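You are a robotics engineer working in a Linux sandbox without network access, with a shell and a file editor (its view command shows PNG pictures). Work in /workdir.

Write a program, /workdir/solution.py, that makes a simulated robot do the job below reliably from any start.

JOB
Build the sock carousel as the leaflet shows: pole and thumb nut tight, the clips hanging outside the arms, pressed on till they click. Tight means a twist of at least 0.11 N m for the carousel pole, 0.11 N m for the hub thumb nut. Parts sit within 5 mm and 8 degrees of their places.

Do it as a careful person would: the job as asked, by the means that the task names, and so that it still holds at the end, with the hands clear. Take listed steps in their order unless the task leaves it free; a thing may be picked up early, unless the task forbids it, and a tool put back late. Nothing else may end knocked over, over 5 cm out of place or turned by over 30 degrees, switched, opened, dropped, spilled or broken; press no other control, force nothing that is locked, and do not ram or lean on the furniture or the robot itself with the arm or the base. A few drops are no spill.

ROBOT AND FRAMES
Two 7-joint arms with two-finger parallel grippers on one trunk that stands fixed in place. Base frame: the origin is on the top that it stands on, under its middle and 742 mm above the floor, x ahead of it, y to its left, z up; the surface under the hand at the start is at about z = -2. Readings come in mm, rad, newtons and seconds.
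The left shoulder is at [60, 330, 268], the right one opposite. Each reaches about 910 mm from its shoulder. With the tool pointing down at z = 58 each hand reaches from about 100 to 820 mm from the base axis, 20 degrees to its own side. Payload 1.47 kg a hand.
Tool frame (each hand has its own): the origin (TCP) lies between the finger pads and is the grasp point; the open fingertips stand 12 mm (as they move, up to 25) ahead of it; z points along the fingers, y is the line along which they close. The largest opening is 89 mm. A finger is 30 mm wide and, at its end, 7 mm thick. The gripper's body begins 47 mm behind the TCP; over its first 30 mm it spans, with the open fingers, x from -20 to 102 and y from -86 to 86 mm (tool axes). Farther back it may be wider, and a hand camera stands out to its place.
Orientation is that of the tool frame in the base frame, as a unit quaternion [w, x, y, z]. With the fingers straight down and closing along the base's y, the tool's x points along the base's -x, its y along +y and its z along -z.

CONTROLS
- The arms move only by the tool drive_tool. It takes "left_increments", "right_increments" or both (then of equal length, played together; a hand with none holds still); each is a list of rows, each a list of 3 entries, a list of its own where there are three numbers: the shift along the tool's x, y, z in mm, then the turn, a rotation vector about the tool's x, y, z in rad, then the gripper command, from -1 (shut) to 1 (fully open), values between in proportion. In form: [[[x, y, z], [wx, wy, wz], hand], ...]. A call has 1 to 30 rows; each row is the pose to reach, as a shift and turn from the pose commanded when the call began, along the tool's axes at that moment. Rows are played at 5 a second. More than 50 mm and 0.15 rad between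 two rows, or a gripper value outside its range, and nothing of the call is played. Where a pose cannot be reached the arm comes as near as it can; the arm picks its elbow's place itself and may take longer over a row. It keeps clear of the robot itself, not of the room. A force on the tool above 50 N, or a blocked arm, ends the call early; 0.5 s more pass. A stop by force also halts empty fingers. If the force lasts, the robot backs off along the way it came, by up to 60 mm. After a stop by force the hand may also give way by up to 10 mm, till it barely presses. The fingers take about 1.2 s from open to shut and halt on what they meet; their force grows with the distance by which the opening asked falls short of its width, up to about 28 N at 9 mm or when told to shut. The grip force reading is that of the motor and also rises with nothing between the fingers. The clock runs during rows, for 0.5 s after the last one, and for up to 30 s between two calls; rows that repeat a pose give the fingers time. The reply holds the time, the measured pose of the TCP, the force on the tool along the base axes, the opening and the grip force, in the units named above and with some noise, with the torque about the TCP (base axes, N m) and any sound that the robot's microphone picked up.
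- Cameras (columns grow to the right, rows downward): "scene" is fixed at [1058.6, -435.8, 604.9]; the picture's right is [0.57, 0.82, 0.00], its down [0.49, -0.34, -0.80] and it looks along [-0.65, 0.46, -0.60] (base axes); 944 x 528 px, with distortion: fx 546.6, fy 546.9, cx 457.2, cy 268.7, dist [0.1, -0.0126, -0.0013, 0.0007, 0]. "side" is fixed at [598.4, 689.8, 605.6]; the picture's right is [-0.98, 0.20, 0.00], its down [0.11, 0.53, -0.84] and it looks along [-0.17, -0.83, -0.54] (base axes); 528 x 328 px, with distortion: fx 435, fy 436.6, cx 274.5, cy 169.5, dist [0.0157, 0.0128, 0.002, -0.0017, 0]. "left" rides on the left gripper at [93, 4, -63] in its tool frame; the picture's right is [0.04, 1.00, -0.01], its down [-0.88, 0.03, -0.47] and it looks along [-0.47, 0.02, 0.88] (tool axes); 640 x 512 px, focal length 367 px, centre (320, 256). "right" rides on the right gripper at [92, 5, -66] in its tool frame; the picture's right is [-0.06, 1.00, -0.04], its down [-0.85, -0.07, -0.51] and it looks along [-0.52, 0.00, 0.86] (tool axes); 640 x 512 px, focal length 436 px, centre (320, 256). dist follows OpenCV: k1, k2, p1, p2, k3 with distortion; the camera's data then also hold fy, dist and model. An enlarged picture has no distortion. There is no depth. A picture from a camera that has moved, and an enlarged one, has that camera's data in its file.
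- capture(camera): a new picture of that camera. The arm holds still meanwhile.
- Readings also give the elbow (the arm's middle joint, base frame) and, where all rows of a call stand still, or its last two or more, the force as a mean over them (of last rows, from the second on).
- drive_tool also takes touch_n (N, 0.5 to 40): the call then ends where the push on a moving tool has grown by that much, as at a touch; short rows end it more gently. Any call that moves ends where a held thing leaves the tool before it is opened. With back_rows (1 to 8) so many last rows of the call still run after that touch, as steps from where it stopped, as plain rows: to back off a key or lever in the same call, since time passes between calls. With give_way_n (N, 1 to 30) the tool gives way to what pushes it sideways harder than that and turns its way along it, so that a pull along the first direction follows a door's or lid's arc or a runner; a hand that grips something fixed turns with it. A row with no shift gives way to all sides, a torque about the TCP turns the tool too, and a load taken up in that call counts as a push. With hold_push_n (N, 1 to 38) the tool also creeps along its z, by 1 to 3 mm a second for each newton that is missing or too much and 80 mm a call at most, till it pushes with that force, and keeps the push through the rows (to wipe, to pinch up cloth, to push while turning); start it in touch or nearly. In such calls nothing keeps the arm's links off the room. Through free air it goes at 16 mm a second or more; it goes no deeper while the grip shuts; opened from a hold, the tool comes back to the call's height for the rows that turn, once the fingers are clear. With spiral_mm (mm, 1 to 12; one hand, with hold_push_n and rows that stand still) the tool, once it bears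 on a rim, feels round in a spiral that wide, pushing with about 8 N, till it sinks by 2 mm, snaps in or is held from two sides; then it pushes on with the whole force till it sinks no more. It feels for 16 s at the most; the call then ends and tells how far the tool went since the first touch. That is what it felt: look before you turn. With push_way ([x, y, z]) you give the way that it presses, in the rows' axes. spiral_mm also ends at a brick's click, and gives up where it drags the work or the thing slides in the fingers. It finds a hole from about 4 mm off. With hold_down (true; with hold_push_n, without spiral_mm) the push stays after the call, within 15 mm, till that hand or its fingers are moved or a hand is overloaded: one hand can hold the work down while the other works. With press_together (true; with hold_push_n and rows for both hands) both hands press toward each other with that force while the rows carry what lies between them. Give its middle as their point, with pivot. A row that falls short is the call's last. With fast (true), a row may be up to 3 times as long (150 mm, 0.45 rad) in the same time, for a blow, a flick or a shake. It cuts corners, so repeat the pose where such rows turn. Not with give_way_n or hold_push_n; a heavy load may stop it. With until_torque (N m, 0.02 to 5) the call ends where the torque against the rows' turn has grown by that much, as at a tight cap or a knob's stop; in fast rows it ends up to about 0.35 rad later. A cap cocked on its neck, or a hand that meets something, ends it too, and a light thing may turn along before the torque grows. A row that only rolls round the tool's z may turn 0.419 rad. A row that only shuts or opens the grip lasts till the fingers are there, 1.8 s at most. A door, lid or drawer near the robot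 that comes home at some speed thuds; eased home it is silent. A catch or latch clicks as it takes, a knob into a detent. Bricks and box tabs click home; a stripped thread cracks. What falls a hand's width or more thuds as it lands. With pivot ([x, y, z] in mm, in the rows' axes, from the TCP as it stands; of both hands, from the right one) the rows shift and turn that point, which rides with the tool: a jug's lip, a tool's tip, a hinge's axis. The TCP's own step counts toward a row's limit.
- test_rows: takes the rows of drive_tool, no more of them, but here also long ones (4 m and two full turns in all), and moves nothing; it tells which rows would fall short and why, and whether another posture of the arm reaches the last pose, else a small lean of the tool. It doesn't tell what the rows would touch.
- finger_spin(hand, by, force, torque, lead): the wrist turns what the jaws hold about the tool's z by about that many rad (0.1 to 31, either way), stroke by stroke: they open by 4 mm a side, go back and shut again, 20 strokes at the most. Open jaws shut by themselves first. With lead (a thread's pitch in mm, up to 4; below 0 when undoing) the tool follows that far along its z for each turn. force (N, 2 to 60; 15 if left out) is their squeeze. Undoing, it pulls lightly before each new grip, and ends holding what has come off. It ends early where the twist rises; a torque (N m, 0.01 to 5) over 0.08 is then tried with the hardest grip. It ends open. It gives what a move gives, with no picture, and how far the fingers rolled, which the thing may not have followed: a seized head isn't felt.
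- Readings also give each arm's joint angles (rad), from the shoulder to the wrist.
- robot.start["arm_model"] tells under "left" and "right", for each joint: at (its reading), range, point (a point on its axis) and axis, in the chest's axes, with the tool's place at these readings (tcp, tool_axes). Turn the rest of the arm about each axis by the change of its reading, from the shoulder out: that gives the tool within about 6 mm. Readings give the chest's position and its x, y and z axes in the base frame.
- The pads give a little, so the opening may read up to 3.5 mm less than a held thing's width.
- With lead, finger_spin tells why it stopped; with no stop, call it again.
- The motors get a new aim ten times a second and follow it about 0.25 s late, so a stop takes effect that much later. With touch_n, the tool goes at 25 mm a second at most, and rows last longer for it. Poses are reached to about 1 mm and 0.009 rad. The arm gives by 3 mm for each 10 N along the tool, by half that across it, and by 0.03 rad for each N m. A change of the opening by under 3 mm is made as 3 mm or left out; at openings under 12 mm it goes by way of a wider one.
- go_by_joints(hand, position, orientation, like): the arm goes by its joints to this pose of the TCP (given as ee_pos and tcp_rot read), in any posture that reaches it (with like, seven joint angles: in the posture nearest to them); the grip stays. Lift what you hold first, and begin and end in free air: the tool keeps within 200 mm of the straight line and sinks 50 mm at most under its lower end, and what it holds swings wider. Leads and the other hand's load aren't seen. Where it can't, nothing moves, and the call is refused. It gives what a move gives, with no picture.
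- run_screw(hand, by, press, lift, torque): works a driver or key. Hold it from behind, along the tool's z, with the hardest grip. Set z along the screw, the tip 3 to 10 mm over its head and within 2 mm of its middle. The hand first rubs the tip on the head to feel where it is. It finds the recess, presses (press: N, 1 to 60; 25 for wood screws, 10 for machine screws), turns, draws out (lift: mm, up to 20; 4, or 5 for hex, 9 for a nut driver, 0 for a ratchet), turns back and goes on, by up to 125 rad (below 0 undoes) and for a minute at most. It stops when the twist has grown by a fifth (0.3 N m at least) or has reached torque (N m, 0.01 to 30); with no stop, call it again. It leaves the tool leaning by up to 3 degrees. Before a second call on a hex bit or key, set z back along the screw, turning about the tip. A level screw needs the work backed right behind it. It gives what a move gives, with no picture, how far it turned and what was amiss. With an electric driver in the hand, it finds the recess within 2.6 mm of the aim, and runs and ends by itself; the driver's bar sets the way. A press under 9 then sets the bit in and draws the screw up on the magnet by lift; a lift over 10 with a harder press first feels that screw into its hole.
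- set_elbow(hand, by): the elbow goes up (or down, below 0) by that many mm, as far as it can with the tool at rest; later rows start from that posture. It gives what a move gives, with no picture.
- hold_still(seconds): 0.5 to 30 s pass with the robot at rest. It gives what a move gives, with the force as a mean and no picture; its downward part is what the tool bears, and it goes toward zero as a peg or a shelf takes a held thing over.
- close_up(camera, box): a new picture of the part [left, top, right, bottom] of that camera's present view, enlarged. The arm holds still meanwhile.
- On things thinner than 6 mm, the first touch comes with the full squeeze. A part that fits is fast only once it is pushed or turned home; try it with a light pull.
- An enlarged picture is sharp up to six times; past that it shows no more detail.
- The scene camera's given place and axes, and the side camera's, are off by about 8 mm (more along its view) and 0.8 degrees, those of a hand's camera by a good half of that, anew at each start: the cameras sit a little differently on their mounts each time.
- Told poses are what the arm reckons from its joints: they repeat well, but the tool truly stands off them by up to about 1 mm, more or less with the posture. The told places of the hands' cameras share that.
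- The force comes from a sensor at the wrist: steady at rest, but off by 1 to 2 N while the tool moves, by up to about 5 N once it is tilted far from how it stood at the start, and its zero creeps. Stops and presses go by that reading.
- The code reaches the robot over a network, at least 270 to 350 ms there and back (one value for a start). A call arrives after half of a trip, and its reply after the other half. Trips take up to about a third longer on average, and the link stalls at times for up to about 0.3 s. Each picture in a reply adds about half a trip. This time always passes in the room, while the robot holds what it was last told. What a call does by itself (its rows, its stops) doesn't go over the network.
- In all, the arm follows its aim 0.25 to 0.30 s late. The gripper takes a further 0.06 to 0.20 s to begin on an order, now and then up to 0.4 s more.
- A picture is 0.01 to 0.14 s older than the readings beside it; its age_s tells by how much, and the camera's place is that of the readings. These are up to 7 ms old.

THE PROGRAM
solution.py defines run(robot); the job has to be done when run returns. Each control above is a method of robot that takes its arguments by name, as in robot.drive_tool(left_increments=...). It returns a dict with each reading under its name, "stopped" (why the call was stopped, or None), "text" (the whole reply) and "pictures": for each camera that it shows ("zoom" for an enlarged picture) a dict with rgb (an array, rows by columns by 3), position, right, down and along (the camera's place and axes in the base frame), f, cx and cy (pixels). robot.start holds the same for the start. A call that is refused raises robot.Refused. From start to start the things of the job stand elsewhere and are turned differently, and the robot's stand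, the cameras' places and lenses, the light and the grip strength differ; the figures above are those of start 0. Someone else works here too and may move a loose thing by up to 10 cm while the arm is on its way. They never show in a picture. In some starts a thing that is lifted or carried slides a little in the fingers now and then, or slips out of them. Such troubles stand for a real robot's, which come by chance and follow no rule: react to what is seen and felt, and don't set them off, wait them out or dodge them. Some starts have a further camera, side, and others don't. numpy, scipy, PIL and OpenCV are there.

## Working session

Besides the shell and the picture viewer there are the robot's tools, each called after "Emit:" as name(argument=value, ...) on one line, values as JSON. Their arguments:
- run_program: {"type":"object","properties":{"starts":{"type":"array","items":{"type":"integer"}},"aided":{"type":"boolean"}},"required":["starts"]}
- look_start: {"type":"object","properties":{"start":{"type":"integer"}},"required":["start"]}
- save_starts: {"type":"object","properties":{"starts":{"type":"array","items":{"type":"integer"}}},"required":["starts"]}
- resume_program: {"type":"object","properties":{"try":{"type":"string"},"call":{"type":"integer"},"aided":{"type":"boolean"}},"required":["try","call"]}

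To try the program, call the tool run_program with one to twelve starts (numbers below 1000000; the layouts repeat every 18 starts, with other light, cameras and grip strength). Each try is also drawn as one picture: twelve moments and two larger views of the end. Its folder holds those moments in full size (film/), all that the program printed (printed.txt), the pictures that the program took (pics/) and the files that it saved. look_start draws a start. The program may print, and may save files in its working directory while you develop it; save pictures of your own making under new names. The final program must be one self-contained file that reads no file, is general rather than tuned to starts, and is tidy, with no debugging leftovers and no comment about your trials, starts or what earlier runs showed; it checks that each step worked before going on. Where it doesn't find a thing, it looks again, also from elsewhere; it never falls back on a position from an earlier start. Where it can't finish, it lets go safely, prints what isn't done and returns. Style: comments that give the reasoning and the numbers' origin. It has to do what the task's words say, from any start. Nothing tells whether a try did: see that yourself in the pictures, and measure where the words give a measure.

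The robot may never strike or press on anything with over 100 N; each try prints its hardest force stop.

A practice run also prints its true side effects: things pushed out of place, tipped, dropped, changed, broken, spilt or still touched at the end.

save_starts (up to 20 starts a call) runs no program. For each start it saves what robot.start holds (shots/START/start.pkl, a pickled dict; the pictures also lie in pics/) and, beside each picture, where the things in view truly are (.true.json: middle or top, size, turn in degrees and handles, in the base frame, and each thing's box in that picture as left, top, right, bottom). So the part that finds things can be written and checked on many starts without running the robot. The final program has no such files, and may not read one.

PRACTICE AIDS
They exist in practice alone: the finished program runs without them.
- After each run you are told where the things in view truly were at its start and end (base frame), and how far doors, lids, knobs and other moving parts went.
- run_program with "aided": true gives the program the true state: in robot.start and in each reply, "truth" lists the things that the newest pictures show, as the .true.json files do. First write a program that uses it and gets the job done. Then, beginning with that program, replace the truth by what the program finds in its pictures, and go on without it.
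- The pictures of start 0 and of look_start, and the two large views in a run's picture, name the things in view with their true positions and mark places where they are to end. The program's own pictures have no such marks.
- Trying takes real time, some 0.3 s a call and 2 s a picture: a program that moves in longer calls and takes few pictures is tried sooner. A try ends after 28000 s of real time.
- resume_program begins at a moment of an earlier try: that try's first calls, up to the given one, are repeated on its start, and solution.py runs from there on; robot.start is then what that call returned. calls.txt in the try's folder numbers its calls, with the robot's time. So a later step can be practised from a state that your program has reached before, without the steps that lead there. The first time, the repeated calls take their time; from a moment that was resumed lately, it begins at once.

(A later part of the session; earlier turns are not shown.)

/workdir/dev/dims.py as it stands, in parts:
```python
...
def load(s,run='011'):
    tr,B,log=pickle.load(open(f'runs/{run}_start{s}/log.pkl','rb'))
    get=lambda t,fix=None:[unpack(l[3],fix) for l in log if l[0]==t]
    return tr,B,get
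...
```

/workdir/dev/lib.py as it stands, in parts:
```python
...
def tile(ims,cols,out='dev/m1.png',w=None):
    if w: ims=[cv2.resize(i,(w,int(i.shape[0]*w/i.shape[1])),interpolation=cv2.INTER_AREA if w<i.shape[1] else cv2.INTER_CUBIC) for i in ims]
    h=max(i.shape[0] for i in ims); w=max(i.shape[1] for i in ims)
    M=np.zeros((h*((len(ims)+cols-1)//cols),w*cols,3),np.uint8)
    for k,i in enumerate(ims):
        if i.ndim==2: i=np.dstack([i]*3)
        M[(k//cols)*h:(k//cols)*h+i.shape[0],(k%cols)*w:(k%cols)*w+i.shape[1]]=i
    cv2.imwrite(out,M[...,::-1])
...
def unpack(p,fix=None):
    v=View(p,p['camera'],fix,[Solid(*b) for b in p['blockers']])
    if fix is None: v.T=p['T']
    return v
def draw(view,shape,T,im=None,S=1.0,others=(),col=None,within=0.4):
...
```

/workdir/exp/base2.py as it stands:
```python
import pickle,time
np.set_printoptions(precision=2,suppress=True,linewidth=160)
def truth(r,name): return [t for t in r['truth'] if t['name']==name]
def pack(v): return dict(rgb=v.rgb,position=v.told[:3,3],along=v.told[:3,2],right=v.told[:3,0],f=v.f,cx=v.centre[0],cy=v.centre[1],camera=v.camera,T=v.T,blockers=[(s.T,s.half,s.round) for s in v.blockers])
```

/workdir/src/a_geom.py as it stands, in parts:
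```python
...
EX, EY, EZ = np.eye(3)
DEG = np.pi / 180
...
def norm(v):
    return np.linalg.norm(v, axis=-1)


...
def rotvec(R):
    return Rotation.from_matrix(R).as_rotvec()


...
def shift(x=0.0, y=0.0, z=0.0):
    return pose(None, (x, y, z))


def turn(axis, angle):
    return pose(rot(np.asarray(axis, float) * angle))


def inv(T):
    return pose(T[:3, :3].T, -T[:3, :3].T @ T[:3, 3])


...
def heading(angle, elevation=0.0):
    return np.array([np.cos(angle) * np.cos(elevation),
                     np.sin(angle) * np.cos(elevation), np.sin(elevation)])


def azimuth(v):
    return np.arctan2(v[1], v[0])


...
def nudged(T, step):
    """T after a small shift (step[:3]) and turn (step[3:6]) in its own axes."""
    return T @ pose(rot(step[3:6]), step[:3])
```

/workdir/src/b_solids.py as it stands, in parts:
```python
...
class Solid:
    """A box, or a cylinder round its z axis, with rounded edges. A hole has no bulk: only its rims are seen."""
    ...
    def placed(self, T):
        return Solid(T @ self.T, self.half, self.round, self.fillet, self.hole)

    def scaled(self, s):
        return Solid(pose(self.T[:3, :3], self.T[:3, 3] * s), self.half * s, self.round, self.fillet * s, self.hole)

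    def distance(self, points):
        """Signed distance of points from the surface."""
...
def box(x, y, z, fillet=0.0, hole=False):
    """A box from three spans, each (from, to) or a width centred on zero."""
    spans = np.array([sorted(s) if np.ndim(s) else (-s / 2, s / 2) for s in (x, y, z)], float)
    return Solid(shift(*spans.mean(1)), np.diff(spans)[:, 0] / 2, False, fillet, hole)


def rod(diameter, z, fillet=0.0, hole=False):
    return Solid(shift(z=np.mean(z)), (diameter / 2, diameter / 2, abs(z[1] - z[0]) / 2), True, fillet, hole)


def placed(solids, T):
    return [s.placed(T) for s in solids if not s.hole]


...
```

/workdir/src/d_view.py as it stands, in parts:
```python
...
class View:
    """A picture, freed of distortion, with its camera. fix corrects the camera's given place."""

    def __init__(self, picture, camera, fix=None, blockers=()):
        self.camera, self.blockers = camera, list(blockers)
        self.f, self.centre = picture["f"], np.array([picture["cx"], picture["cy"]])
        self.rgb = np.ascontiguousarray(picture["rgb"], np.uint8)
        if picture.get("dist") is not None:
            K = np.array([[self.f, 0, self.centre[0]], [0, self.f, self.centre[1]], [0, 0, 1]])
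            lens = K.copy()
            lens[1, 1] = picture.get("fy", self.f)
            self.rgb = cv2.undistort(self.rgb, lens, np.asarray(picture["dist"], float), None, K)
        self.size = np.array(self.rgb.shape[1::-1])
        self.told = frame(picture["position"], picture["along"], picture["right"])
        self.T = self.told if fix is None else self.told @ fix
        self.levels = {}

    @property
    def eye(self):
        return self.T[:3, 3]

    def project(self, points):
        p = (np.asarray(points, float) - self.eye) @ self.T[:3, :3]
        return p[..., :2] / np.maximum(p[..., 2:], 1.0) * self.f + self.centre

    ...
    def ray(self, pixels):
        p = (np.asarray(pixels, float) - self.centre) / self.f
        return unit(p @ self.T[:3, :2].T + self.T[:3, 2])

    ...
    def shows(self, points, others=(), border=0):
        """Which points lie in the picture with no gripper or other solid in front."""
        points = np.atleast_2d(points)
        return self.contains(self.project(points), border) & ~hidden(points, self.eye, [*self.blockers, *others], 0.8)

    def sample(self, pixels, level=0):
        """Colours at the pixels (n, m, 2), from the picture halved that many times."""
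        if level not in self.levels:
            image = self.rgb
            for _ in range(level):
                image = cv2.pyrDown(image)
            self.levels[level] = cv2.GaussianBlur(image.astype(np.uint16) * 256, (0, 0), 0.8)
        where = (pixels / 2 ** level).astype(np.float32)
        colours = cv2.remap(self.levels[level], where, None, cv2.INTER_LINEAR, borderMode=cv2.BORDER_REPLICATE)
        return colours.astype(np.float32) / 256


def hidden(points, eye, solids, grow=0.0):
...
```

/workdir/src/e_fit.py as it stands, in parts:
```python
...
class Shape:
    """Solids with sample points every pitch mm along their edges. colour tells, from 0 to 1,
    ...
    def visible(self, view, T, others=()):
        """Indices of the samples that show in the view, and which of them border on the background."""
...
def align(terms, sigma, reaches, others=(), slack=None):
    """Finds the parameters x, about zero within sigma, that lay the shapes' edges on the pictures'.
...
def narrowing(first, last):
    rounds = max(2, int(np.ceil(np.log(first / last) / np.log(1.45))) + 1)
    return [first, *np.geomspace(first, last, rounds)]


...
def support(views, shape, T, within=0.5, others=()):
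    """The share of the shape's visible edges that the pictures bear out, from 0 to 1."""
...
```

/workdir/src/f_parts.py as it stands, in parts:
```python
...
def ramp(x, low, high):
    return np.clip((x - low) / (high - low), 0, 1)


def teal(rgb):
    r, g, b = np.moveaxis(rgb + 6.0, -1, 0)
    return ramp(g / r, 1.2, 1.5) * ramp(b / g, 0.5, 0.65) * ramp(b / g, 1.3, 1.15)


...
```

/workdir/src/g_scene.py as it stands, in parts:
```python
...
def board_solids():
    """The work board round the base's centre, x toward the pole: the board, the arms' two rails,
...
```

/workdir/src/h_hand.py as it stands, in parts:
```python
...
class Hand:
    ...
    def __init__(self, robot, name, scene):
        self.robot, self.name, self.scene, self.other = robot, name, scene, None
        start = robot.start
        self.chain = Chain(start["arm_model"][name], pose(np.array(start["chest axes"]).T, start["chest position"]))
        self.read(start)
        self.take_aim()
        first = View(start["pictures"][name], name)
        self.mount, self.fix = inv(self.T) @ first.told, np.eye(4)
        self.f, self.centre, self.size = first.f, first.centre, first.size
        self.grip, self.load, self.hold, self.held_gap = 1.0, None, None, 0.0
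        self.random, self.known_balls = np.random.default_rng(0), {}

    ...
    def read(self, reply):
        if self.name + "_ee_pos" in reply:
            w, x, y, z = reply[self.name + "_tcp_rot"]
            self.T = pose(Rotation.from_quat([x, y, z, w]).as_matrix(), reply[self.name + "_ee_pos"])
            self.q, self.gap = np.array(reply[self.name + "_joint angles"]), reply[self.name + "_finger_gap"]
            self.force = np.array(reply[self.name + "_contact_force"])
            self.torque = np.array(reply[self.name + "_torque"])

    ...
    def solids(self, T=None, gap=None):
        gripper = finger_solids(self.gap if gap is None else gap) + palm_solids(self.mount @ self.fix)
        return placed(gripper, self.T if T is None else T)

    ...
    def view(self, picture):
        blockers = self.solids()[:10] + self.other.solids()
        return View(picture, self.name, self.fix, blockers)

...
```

View /workdir/dev/m1.png

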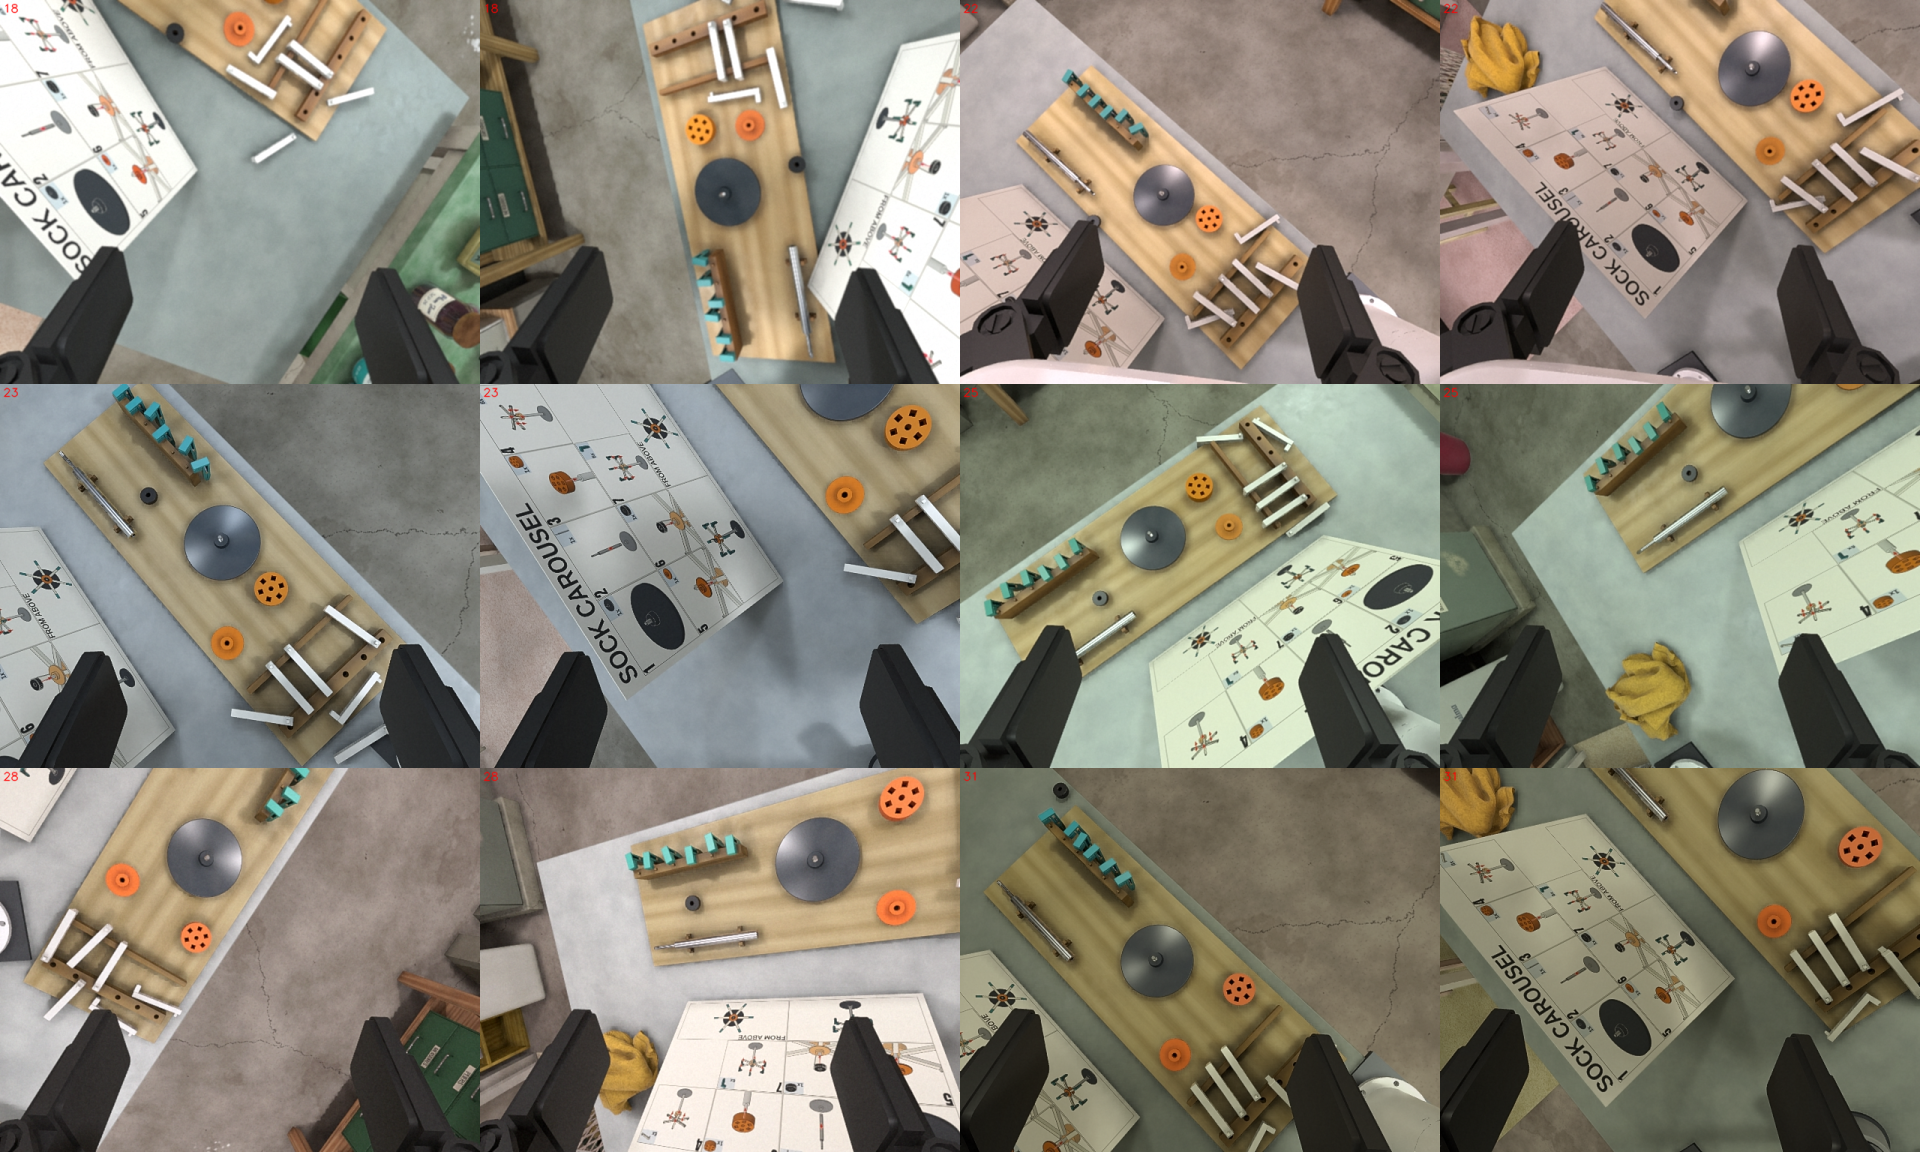

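View /workdir/start0/pics/000_scene.png

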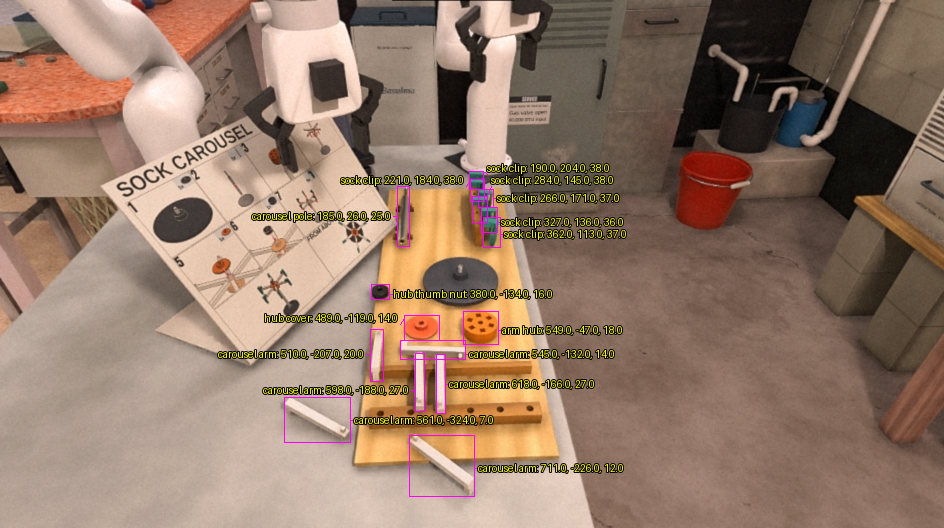

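```bash
cd /workdir && cat > dev/col.py <<'E'
from dims import *
for s in (18,22,23,25,28,31):
    tr,B,get=load(s,'022'); V=get('over')
    px=np.vstack([v.rgb[:330:4,::4].reshape(-1,3) for v in V]).astype(float)
    px=px[(px.min(1)>50)&(px.max(1)<245)&(px.max(1)<1.4*px.min(1))]; w=np.median(px/px.mean(1,keepdims=True),0)
    print(s,'white',w,len(tr))
    def col(P):
        c=[v.sample(v.project(P)[None])[0][v.shows(P,border=5)] for v in V]; c=np.vstack(c)
        if not len(c): return '-'
        m=np.median(c,0); r,g,b=m/w+6; return '%s rg%.2f gb%.2f'%(m.round().astype(int),r/g,g/b)
    ring=np.array([heading(a) for a in np.arange(0,6.28,.2)])
    o=[]
    for n,r,dz in (('arm hub',24,10),('hub cover',19,0),('hub cover',36,-5),('hub thumb nut',10,7),('sock clip',3,27),('carousel arm',2,9),('carousel pole',5,0)):
        o.append(n.split()[-1]+' '+col(np.vstack([np.array(t['centre'])+ring*r+dz*EZ for t in tr if t['name']==n] or [np.full((1,3),9999.)])))
    print('   ',' | '.join(o))
E
python3 dev/col.py
```

```text
18 white [0.97 1.03 1.  ] 16
    hub [245 161  68] rg1.59 gb2.21 | cover [229 124  69] rg1.92 gb1.68 | cover [200 172 132] rg1.23 gb1.26 | nut [54 55 55] rg1.05 gb0.98 | clip [122 190 191] rg0.70 gb0.97 | arm [254 253 252] rg1.07 gb0.98 | pole [130 131 132] rg1.05 gb0.97
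22 white [1.1  0.98 0.92] 16
    hub [186 127  69] rg1.29 gb1.68 | cover [182 114  49] rg1.41 gb2.07 | cover [185 148 105] rg1.11 gb1.31 | nut [87 82 84] rg0.96 gb0.92 | clip [110 159 157] rg0.63 gb0.95 | arm [170 155 150] rg0.98 gb0.97 | pole [153 131 107] rg1.04 gb1.14
23 white [0.99 1.01 0.99] 16
    hub [158 126  57] rg1.27 gb2.06 | cover [196 116  39] rg1.69 gb2.66 | cover [159 148 117] rg1.10 gb1.23 | nut [50 53 55] rg0.97 gb0.94 | clip [ 63 153 168] rg0.44 gb0.90 | arm [189 197 199] rg0.98 gb0.97 | pole [102 100  82] rg1.04 gb1.18
25 white [1.   1.07 0.93] 16
    hub [161 121  36] rg1.40 gb2.64 | cover [175 124  50] rg1.48 gb2.04 | cover [165 150 101] rg1.16 gb1.28 | nut [105 107  89] rg1.04 gb1.04 | clip [117 168 141] rg0.75 gb1.04 | arm [199 212 191] rg1.00 gb0.97 | pole [129 137 124] rg1.00 gb0.97
28 white [1.06 0.99 0.94] 16
    hub [187 128  76] rg1.36 gb1.56 | cover [233 121  64] rg1.77 gb1.73 | cover [181 154 115] rg1.09 gb1.25 | nut [87 81 74] rg1.00 gb1.03 | clip [103 185 174] rg0.53 gb1.01 | arm [190 181 177] rg0.98 gb0.97 | pole [159 152 152] rg0.98 gb0.95
31 white [1.08 1.04 0.87] 16
    hub [160  98  54] rg1.54 gb1.47 | cover [163  81  30] rg1.87 gb2.09 | cover [116 101  61] rg1.10 gb1.34 | nut [38 38 34] rg0.98 gb0.94 | clip [ 74 147 143] rg0.51 gb0.86 | arm [128 125 102] rg0.99 gb1.02 | pole [87 84 63] rg1.00 gb1.09
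```

```bash
cd /workdir && python3 - <<'E'
import re
p='src/d_view.py'; s=open(p).read()
s=s.replace('''    """A picture, freed of distortion, with its camera. fix corrects the camera's given place."""

    def __init__(self, picture, camera, fix=None, blockers=()):
        self.camera, self.blockers = camera, list(blockers)
        self.f, self.centre = picture["f"], np.array([picture["cx"], picture["cy"]])
        self.rgb = np.ascontiguousarray(picture["rgb"], np.uint8)
        if picture.get("dist") is not None:
            K = np.array([[self.f, 0, self.centre[0]], [0, self.f, self.centre[1]], [0, 0, 1]])
            lens = K.copy()
            lens[1, 1] = picture.get("fy", self.f)
            self.rgb = cv2.undistort(self.rgb, lens, np.asarray(picture["dist"], float), None, K)
''','''    """A hand camera's picture. fix corrects the camera's told place, and white is how it renders grey."""

    def __init__(self, picture, fix=None, white=1.0, blockers=()):
        self.white, self.blockers = white, list(blockers)
        self.f, self.centre = picture["f"], np.array([picture["cx"], picture["cy"]])
        self.rgb = np.ascontiguousarray(picture["rgb"], np.uint8)
''')
s=s.replace('''        self.levels = {}
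''','''        self.levels, self.unblocked = {}, None
''')
s=s.replace('''        return colours.astype(np.float32) / 256
''','''        return colours.astype(np.float32) / np.float32(256 * self.white)

    def clear_at(self, pixels):
        """1 for the pixels (n, m, 2) that lie in the picture beside the grippers, else 0."""
        if self.unblocked is None:
            coarse = np.dstack(np.meshgrid(*(np.arange(0, n, 8) for n in self.size)))
            blocked = hidden(self.eye + 2000 * self.ray(coarse.reshape(-1, 2)), self.eye, self.blockers, 2.0)
            self.unblocked = np.float32(~blocked.reshape(coarse.shape[:2]))
        return np.float32(cv2.remap(self.unblocked, np.float32(pixels / 8), None, cv2.INTER_LINEAR) > 0.99)
''')
open(p,'w').write(s)
p='src/h_hand.py'; s=open(p).read()
s=s.replace('View(start["pictures"][name], name)','View(start["pictures"][name])')
s=s.replace("self.mount, self.fix = inv(self.T) @ first.told, np.eye(4)","self.mount, self.fix, self.white = inv(self.T) @ first.told, np.eye(4), 1.0")
s=s.replace('''        blockers = self.solids()[:10] + self.other.solids()
        return View(picture, self.name, self.fix, blockers)''','''        # The last two solids are the camera itself.
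        return View(picture, self.fix, self.white, self.solids()[:-2] + self.other.solids())''')
open(p,'w').write(s)
p='src/f_parts.py'; s=open(p).read()
a=s.index('def teal'); b=s.index('Grasp = ')
s=s[:a]+'''# How well colours suit a material, from 0 to 1. Red over blue is about 1.4 for the
# board and 2.7 or more for the orange plastic; the added counts damp the grain.

def wooden(rgb):
    warmth = (rgb[..., 0] + 6) / (rgb[..., 2] + 6)
    return ramp(warmth, 1.18, 1.32) * ramp(warmth, 3.0, 2.4)


def orange(rgb):
    return ramp((rgb[..., 0] + 6) / (rgb[..., 2] + 6), 1.9, 2.6)


def teal(rgb):
    return ramp((rgb[..., 1] + 6) / (rgb[..., 0] + 6), 1.15, 1.4)


def grey(rgb):
    r, g, b = np.moveaxis(rgb + 12, -1, 0)
    return ramp(np.minimum(np.minimum(r, g), b) / np.maximum(np.maximum(r, g), b), 0.68, 0.84)


def pale(rgb):
    return grey(rgb) * ramp(rgb[..., 2], 20, 220)


def dark(rgb):
    return grey(rgb) * ramp(rgb[..., 1], 160, 60)


'''+s[b:]
open(p,'w').write(s)
p='dev/lib.py'; s=open(p).read()
s=s.replace("v=View(p,p['camera'],fix,[Solid(*b) for b in p['blockers']])","v=View(p,fix,p.get('white',1.0),[Solid(*b) for b in p['blockers']])")
open(p,'w').write(s)
p='exp/base2.py'; s=open(p).read()
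s=s.replace("camera=v.camera","white=v.white"); open(p,'w').write(s)
E
cat > src/e_spot.py <<'E'
# --------------------------------------------------------------------------
# Spotting things anywhere on the table. The pictures are laid over each other
# on level planes; an outline comes out sharp only on the plane where it lies.
# --------------------------------------------------------------------------

def level_map(views, colour, origin, cells, step, least):
    """Three maps of a plane that at least so many views show: two hold the direction of the
    edges there, as a vector at twice their angle, and the third how well the colour suits."""
    x, y = np.meshgrid(*(np.arange(n, dtype=np.float32) * step for n in cells))
    slope, suits, count = np.zeros(x.shape + (3,), np.complex64), np.zeros_like(x), np.zeros_like(x)
    for view in views:
        pixels = view.project(origin + np.dstack([x, y, 0 * x]))
        seen = cv2.erode(view.clear_at(pixels), None)
        if seen.any():
            rows, columns = np.nonzero(seen)
            area = np.s_[rows.min():rows.max() + 1, columns.min():columns.max() + 1]
            coarse = np.log2(step * view.f / (view.eye[2] - origin[2]))
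            rgb = view.sample(pixels[area], int(max(0, coarse - 0.3)))
            change = cv2.Sobel(rgb, -1, 1, 0) + 1j * cv2.Sobel(rgb, -1, 0, 1)
            slope[area] += change * (seen[area] / (4 * rgb[..., 1] + 240))[..., None]
            suits[area] += colour(rgb) * seen[area]
            count += seen
    share = (count >= least) / np.maximum(count, 1)
    doubled = (slope ** 2).sum(-1) * share ** 2
    # A step of a tenth in brightness counts about half as much as the strongest.
    doubled /= np.abs(doubled) + 0.012
    return np.dstack([doubled.real, doubled.imag, suits * share]).astype(np.float32)


def stencil(outline, angle, step):
    """What level_map shows of a solid's outline turned by the angle, weighted to score 1 at a perfect match."""
    reach = int(norm(outline.half[:2]) / step) + 5
    x, y = np.meshgrid(*[np.arange(-reach, reach + 1) * step] * 2)
    cells_out = outline.placed(turn(EZ, angle)).distance(np.dstack([x, y, 0 * x])) / step
    down, across = np.gradient(cells_out)
    line, inside, around = np.exp(-(cells_out / 0.8) ** 2), cells_out < -0.5, (cells_out > 1) & (cells_out < 4)
    doubled = line * (across + 1j * down) ** 2 / line.sum()
    return np.float32(np.dstack([doubled.real, doubled.imag, inside / inside.sum() - 0.5 * around / around.sum()]) / 2)


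def spots(views, colour, size, levels, around, radius, most, step=2.0, least=2):
    """The likeliest places within the radius for a level rectangle of that size (length, width),
    or a disc (diameter,), the best first: (score, pose of its middle)."""
    outline = box(*size, 1000) if len(size) == 2 else rod(*size, (-500, 500))
    angles = np.arange(0, np.pi, 5 * step / size[0]) if len(size) == 2 else [0.0]
    stencils = [stencil(outline, angle, step) for angle in angles]
    corner, cells = np.asarray(around[:2]) - radius, (2 * np.broadcast_to(radius, 2) / step).astype(int)
    best, which = np.zeros(cells[::-1], np.float32), np.zeros(cells[::-1], int)
    for i, z in enumerate(levels):
        rim = len(stencils[0]) // 2
        maps = np.pad(level_map(views, colour, np.append(corner, z), cells, step, least), [(rim, rim)] * 2 + [(0, 0)])
        for j, pattern in enumerate(stencils):
            score = cv2.matchTemplate(maps, pattern, cv2.TM_CCORR)
            which[score > best] = i * len(angles) + j
            np.maximum(best, score, out=best)
    peaks = np.argwhere((best == ndimage.maximum_filter(best, int(min(size) / step) | 1)) & (best > 0.1))
    found = []
    for row, column in sorted(peaks, key=lambda cell: -best[tuple(cell)]):
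        i, j = divmod(which[row, column], len(angles))
        T = shift(*corner + (column * step, row * step), levels[i]) @ turn(EZ, angles[j])
        if all(outline.placed(other).distance(T[:3, 3]) > 0 for _, other in found):
            found.append((best[row, column], T))
        if len(found) == most:
            break
    return found


E
cat > dev/t_board.py <<'E'
from dims import *
def balance(views):
    px=np.vstack([v.rgb[::4,::4].reshape(-1,3) for v in views]).astype(float)
    px=px[(px.min(1)>50)&(px.max(1)<245)&(px.max(1)<1.4*px.min(1))]
    return np.median(px/px.mean(1,keepdims=True),0)
def calibrate(views,shape,T,first,last,sig):
    fix=inv(views[0].told)@views[0].T
    def term(v): return v,shape,lambda x: v.T@inv(nudged(v.T,x[6:12]))@nudged(T,x[:6])@np.diag([1+x[12]]*3+[1])
    x=align([term(v) for v in views],[*sig,5,5,5,.01,.01,.01,.04],[first]+narrowing(first,last)+[last]*2)
    fix=nudged(fix,x[6:12])
    for v in views: v.T=v.told@fix
    return fix,nudged(T,x[:6]),1+x[12]
ims=[]
for s in (18,22,23,25,28,31):
    tr,B,get=load(s,'022'); V=get('over'); w=balance(V); t0=time.time()
    for v in V: v.white=w
    S=spots(V,wooden,(690,252),[8],(450,0),(650,800),2,8,1)
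    D=spots(V,grey,(131,),[14],S[0][1][:3,3],100,2,4,1)
    print(s,[(round(a,2),T[:2,3],round(azimuth(T[:3,0])/DEG)) for a,T in S+D],'%.1f'%(time.time()-t0))
    sh=Shape([x.scaled(.97) for x in board_solids()],8); res=[]
    for a in (0,np.pi):
        for v in V: v.T=v.told
        T=S[0][1]@turn(EZ,a)@shift(-4,-19)
        fix,T,k=calibrate(V,sh,T,20,1.5,[20,20,10,.001,.001,.1])
        res.append((support(V,sh,T@np.diag([k,k,k,1]),1.5),a,fix,T,k))
    _,a,fix,T,k=max(res)
    for v in V: v.T=v.told@fix
    h=[t for t in tr if t['name']=='arm hub'][0]; p=[t for t in tr if t['name']=='carousel pole'][0]
    print('   ',[round(r[0],2) for r in res],T[:3,3],'yaw %.1f'%(azimuth(T[:3,0])/DEG),'scale %.3f'%(k*.97),'fix',fix[:3,3],rotvec(fix[:3,:3])/DEG,'true scale %.3f'%(max(p['size'])/223),'hub',h['centre'],'%.1f'%(time.time()-t0))
    v=max(V,key=lambda v:len(sh.visible(v,T)[0])); ims.append(draw(v,sh,T@np.diag([k,k,k,1]),within=1.5))
tile(ims,3)
E
python3 dev/t_board.py
```

```text
18 [(np.float32(0.64), array([416., -16.]), 146), (np.float32(0.28), array([880., 320.]), 146), (np.float32(0.96), array([428.,  -4.]), 0)] 0.4
    [np.float64(0.43), np.float64(0.43)] [428.67  -2.13   5.16] yaw 147.6 scale 0.985 fix [ 2.25 -0.86 -3.16] [-0.31 -0.16 -0.53] true scale 0.973 hub [549.0, -47.0, 18.0] 1.0
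22 [(np.float32(0.53), array([ 520., -248.]), 0), (np.float32(0.23), array([832., -32.]), 37), (np.float32(0.77), array([ 504., -248.]), 0)] 0.4
    [np.float64(0.5), np.float64(0.44)] [ 527.35 -261.42    4.41] yaw 1.7 scale 1.021 fix [ -0.53   4.08 -11.64] [-0.35  0.01 -0.04] true scale 0.928 hub [404.0, -275.0, 12.0] 0.9
23 [(np.float32(0.61), array([ 528., -312.]), 176), (np.float32(0.2), array([304., -96.]), 96), (np.float32(0.73), array([ 520., -328.]), 0)] 0.4
    [np.float64(0.46), np.float64(0.59)] [ 514.98 -330.13    1.06] yaw -3.4 scale 0.956 fix [ 5.49  0.68 -1.43] [ 0.18 -0.18  0.11] true scale 0.933 hub [402.0, -331.0, 17.0] 0.9
25 [(np.float32(0.66), array([ 552., -288.]), 80), (np.float32(0.3), array([440., 216.]), 169), (np.float32(0.86), array([ 576., -296.]), 0)] 0.4
    [np.float64(0.47), np.float64(0.47)] [ 570.71 -297.15    4.34] yaw 80.2 scale 0.974 fix [-8.28 -0.57  6.62] [-0.48  0.75 -0.21] true scale 0.964 hub [582.0, -429.0, 14.0] 0.9
28 [(np.float32(0.59), array([ 424., -216.]), 56), (np.float32(0.3), array([544., 288.]), 143), (np.float32(0.71), array([ 444., -232.]), 0)] 0.4
    [np.float64(0.57), np.float64(0.41)] [ 437.21 -230.51    2.23] yaw 55.1 scale 0.974 fix [ 0.79 -1.39 -1.17] [-0.81  0.05  0.29] true scale 0.955 hub [417.0, -365.0, 13.0] 0.9
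31 [(np.float32(0.62), array([ 512., -232.]), 179), (np.float32(0.27), array([888., -80.]), 50), (np.float32(0.82), array([ 512., -256.]), 0)] 0.4
    [np.float64(0.5), np.float64(0.61)] [ 503.83 -251.87    6.81] yaw -0.5 scale 0.958 fix [-3.39  3.81 -3.77] [0.03 0.18 0.28] true scale 0.964 hub [372.0, -313.0, 15.0] 0.9
```

View /workdir/dev/m1.png

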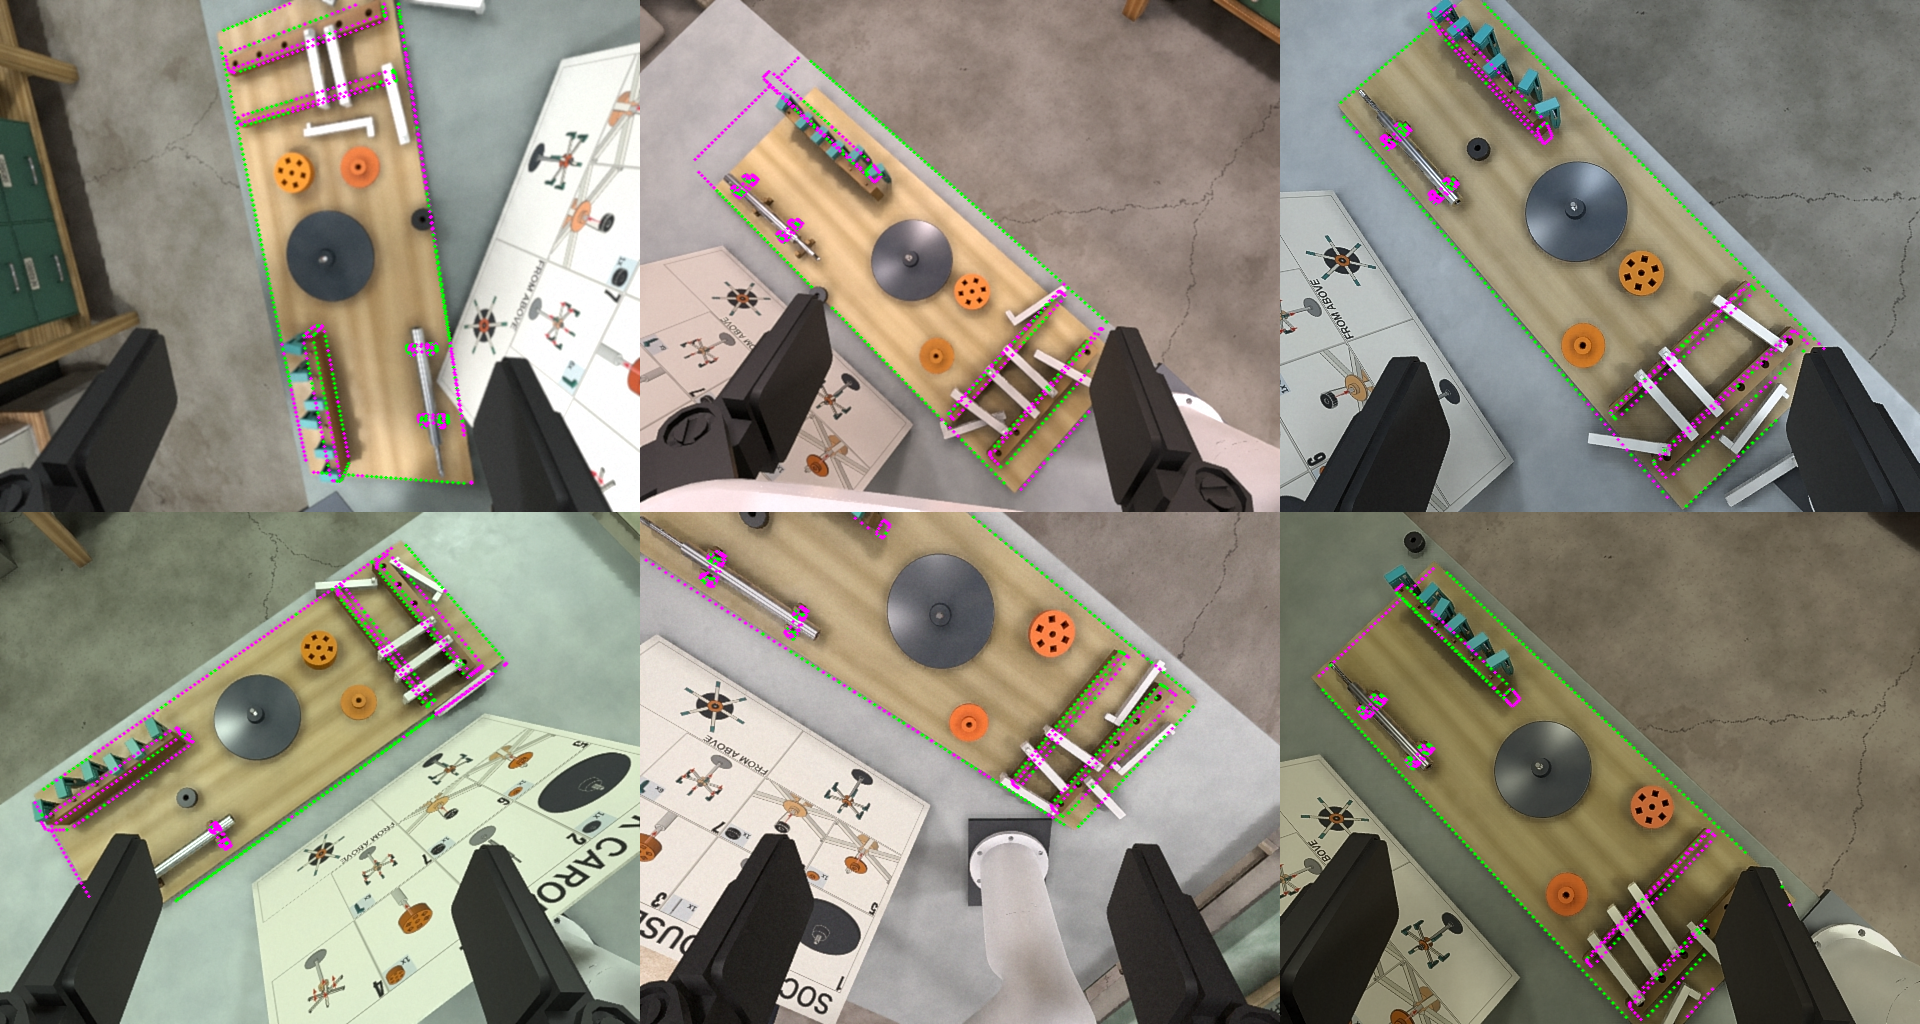

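```bash
cd /workdir && cat dev/truths.py | head -20; python3 - <<'E'
import sys; sys.path.insert(0,'dev')
from lib import *
for s in range(18):
    tr=true_things(s); d={}
    for t in tr: d.setdefault(t['name'].split()[-1],t['size'])
    print(s,' '.join(f"{k}{[int(x) for x in d[k]]}" for k in sorted(d)))
E
```

```text
import json,glob,pickle
def truth(s):
    th={}
    for f in sorted(glob.glob(f'/workdir/shots/{s}/pics/*.true.json')):
        for t in json.load(open(f))['things']:
            th[(t['name'],tuple(t.get('centre',t.get('top',[0]))))]=t
    return list(th.values())
if __name__=='__main__':
  for s in range(18):
    T=truth(s)
    d=pickle.load(open(f'shots/{s}/start.pkl','rb'))
    print('--',s,'f',d['pictures']['left']['f'],d['pictures']['right']['f'],d['pictures']['left']['rgb'].shape, d['left_ee_pos'],d['right_ee_pos'])
    for n in sorted(set(t['name'] for t in T)):
        L=[t for t in T if t['name']==n]
        if n=='sock clip' and s>2: 
            print('  ',n,L[0]['size'],' '.join(f"y{t['yaw']:.0f}t{t['tilt']}" for t in L)); continue
        print('  ',n[-5:],[int(x) for x in L[0]['size']],' '.join(f"{[int(x) for x in t['centre']]}y{t['yaw']:.0f}t{t['tilt']}".replace(' ','') for t in L))
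0 arm[97, 12, 32] clip[29, 14, 56] cover[55, 55, 12] hub[55, 55, 20] nut[29, 29, 15] pole[18, 18, 217]
1 arm[94, 11, 31] clip[29, 13, 54] cover[53, 53, 11] hub[53, 53, 19] nut[29, 29, 14] pole[17, 17, 213]
2 arm[96, 12, 32] clip[29, 14, 55] cover[54, 54, 12] hub[54, 54, 19] nut[29, 29, 15] pole[17, 17, 216]
3 arm[98, 12, 33] clip[30, 14, 56] cover[55, 55, 12] hub[55, 55, 20] nut[30, 30, 15] pole[18, 18, 221]
4 arm[92, 11, 31] clip[28, 13, 53] cover[52, 52, 11] hub[52, 52, 19] nut[28, 28, 14] pole[17, 17, 207]
5 arm[92, 11, 31] clip[28, 13, 53] cover[52, 52, 11] hub[52, 52, 19] nut[28, 28, 14] pole[17, 17, 208]
6 arm[94, 11, 31] clip[28, 13, 54] cover[53, 53, 11] hub[53, 53, 19] nut[28, 28, 14] pole[17, 17, 211]
7 arm[95, 12, 32] clip[29, 14, 55] cover[54, 54, 12] hub[54, 54, 19] nut[29, 29, 14] pole[17, 17, 215]
8 arm[93, 11, 31] clip[28, 13, 53] cover[52, 52, 11] hub[52, 52, 19] nut[28, 28, 14] pole[17, 17, 209]
9 arm[94, 11, 31] clip[28, 13, 54] cover[53, 53, 11] hub[53, 53, 19] nut[28, 28, 14] pole[17, 17, 211]
10 arm[95, 11, 32] clip[29, 13, 55] cover[54, 54, 11] hub[54, 54, 19] nut[29, 29, 14] pole[17, 17, 213]
11 arm[97, 12, 32] clip[29, 14, 56] cover[55, 55, 12] hub[55, 55, 20] nut[29, 29, 15] pole[18, 18, 217]
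12 arm[94, 11, 31] clip[28, 13, 54] cover[53, 53, 11] hub[53, 53, 19] nut[28, 28, 14] pole[17, 17, 212]
13 arm[96, 12, 32] clip[29, 14, 55] cover[54, 54, 12] hub[54, 54, 19] nut[29, 29, 14] pole[17, 17, 215]
14 arm[96, 12, 32] clip[29, 14, 55] cover[54, 54, 12] hub[54, 54, 19] nut[29, 29, 15] pole[17, 17, 216]
15 arm[98, 12, 33] clip[30, 14, 57] cover[56, 56, 12] hub[56, 56, 20] nut[30, 30, 15] pole[18, 18, 221]
16 arm[93, 11, 31] clip[28, 13, 54] cover[53, 53, 11] hub[53, 53, 19] nut[28, 28, 14] pole[17, 17, 210]
17 arm[99, 12, 33] clip[30, 14, 57] cover[56, 56, 12] hub[56, 56, 20] nut[30, 30, 15] pole[18, 18, 222]
```

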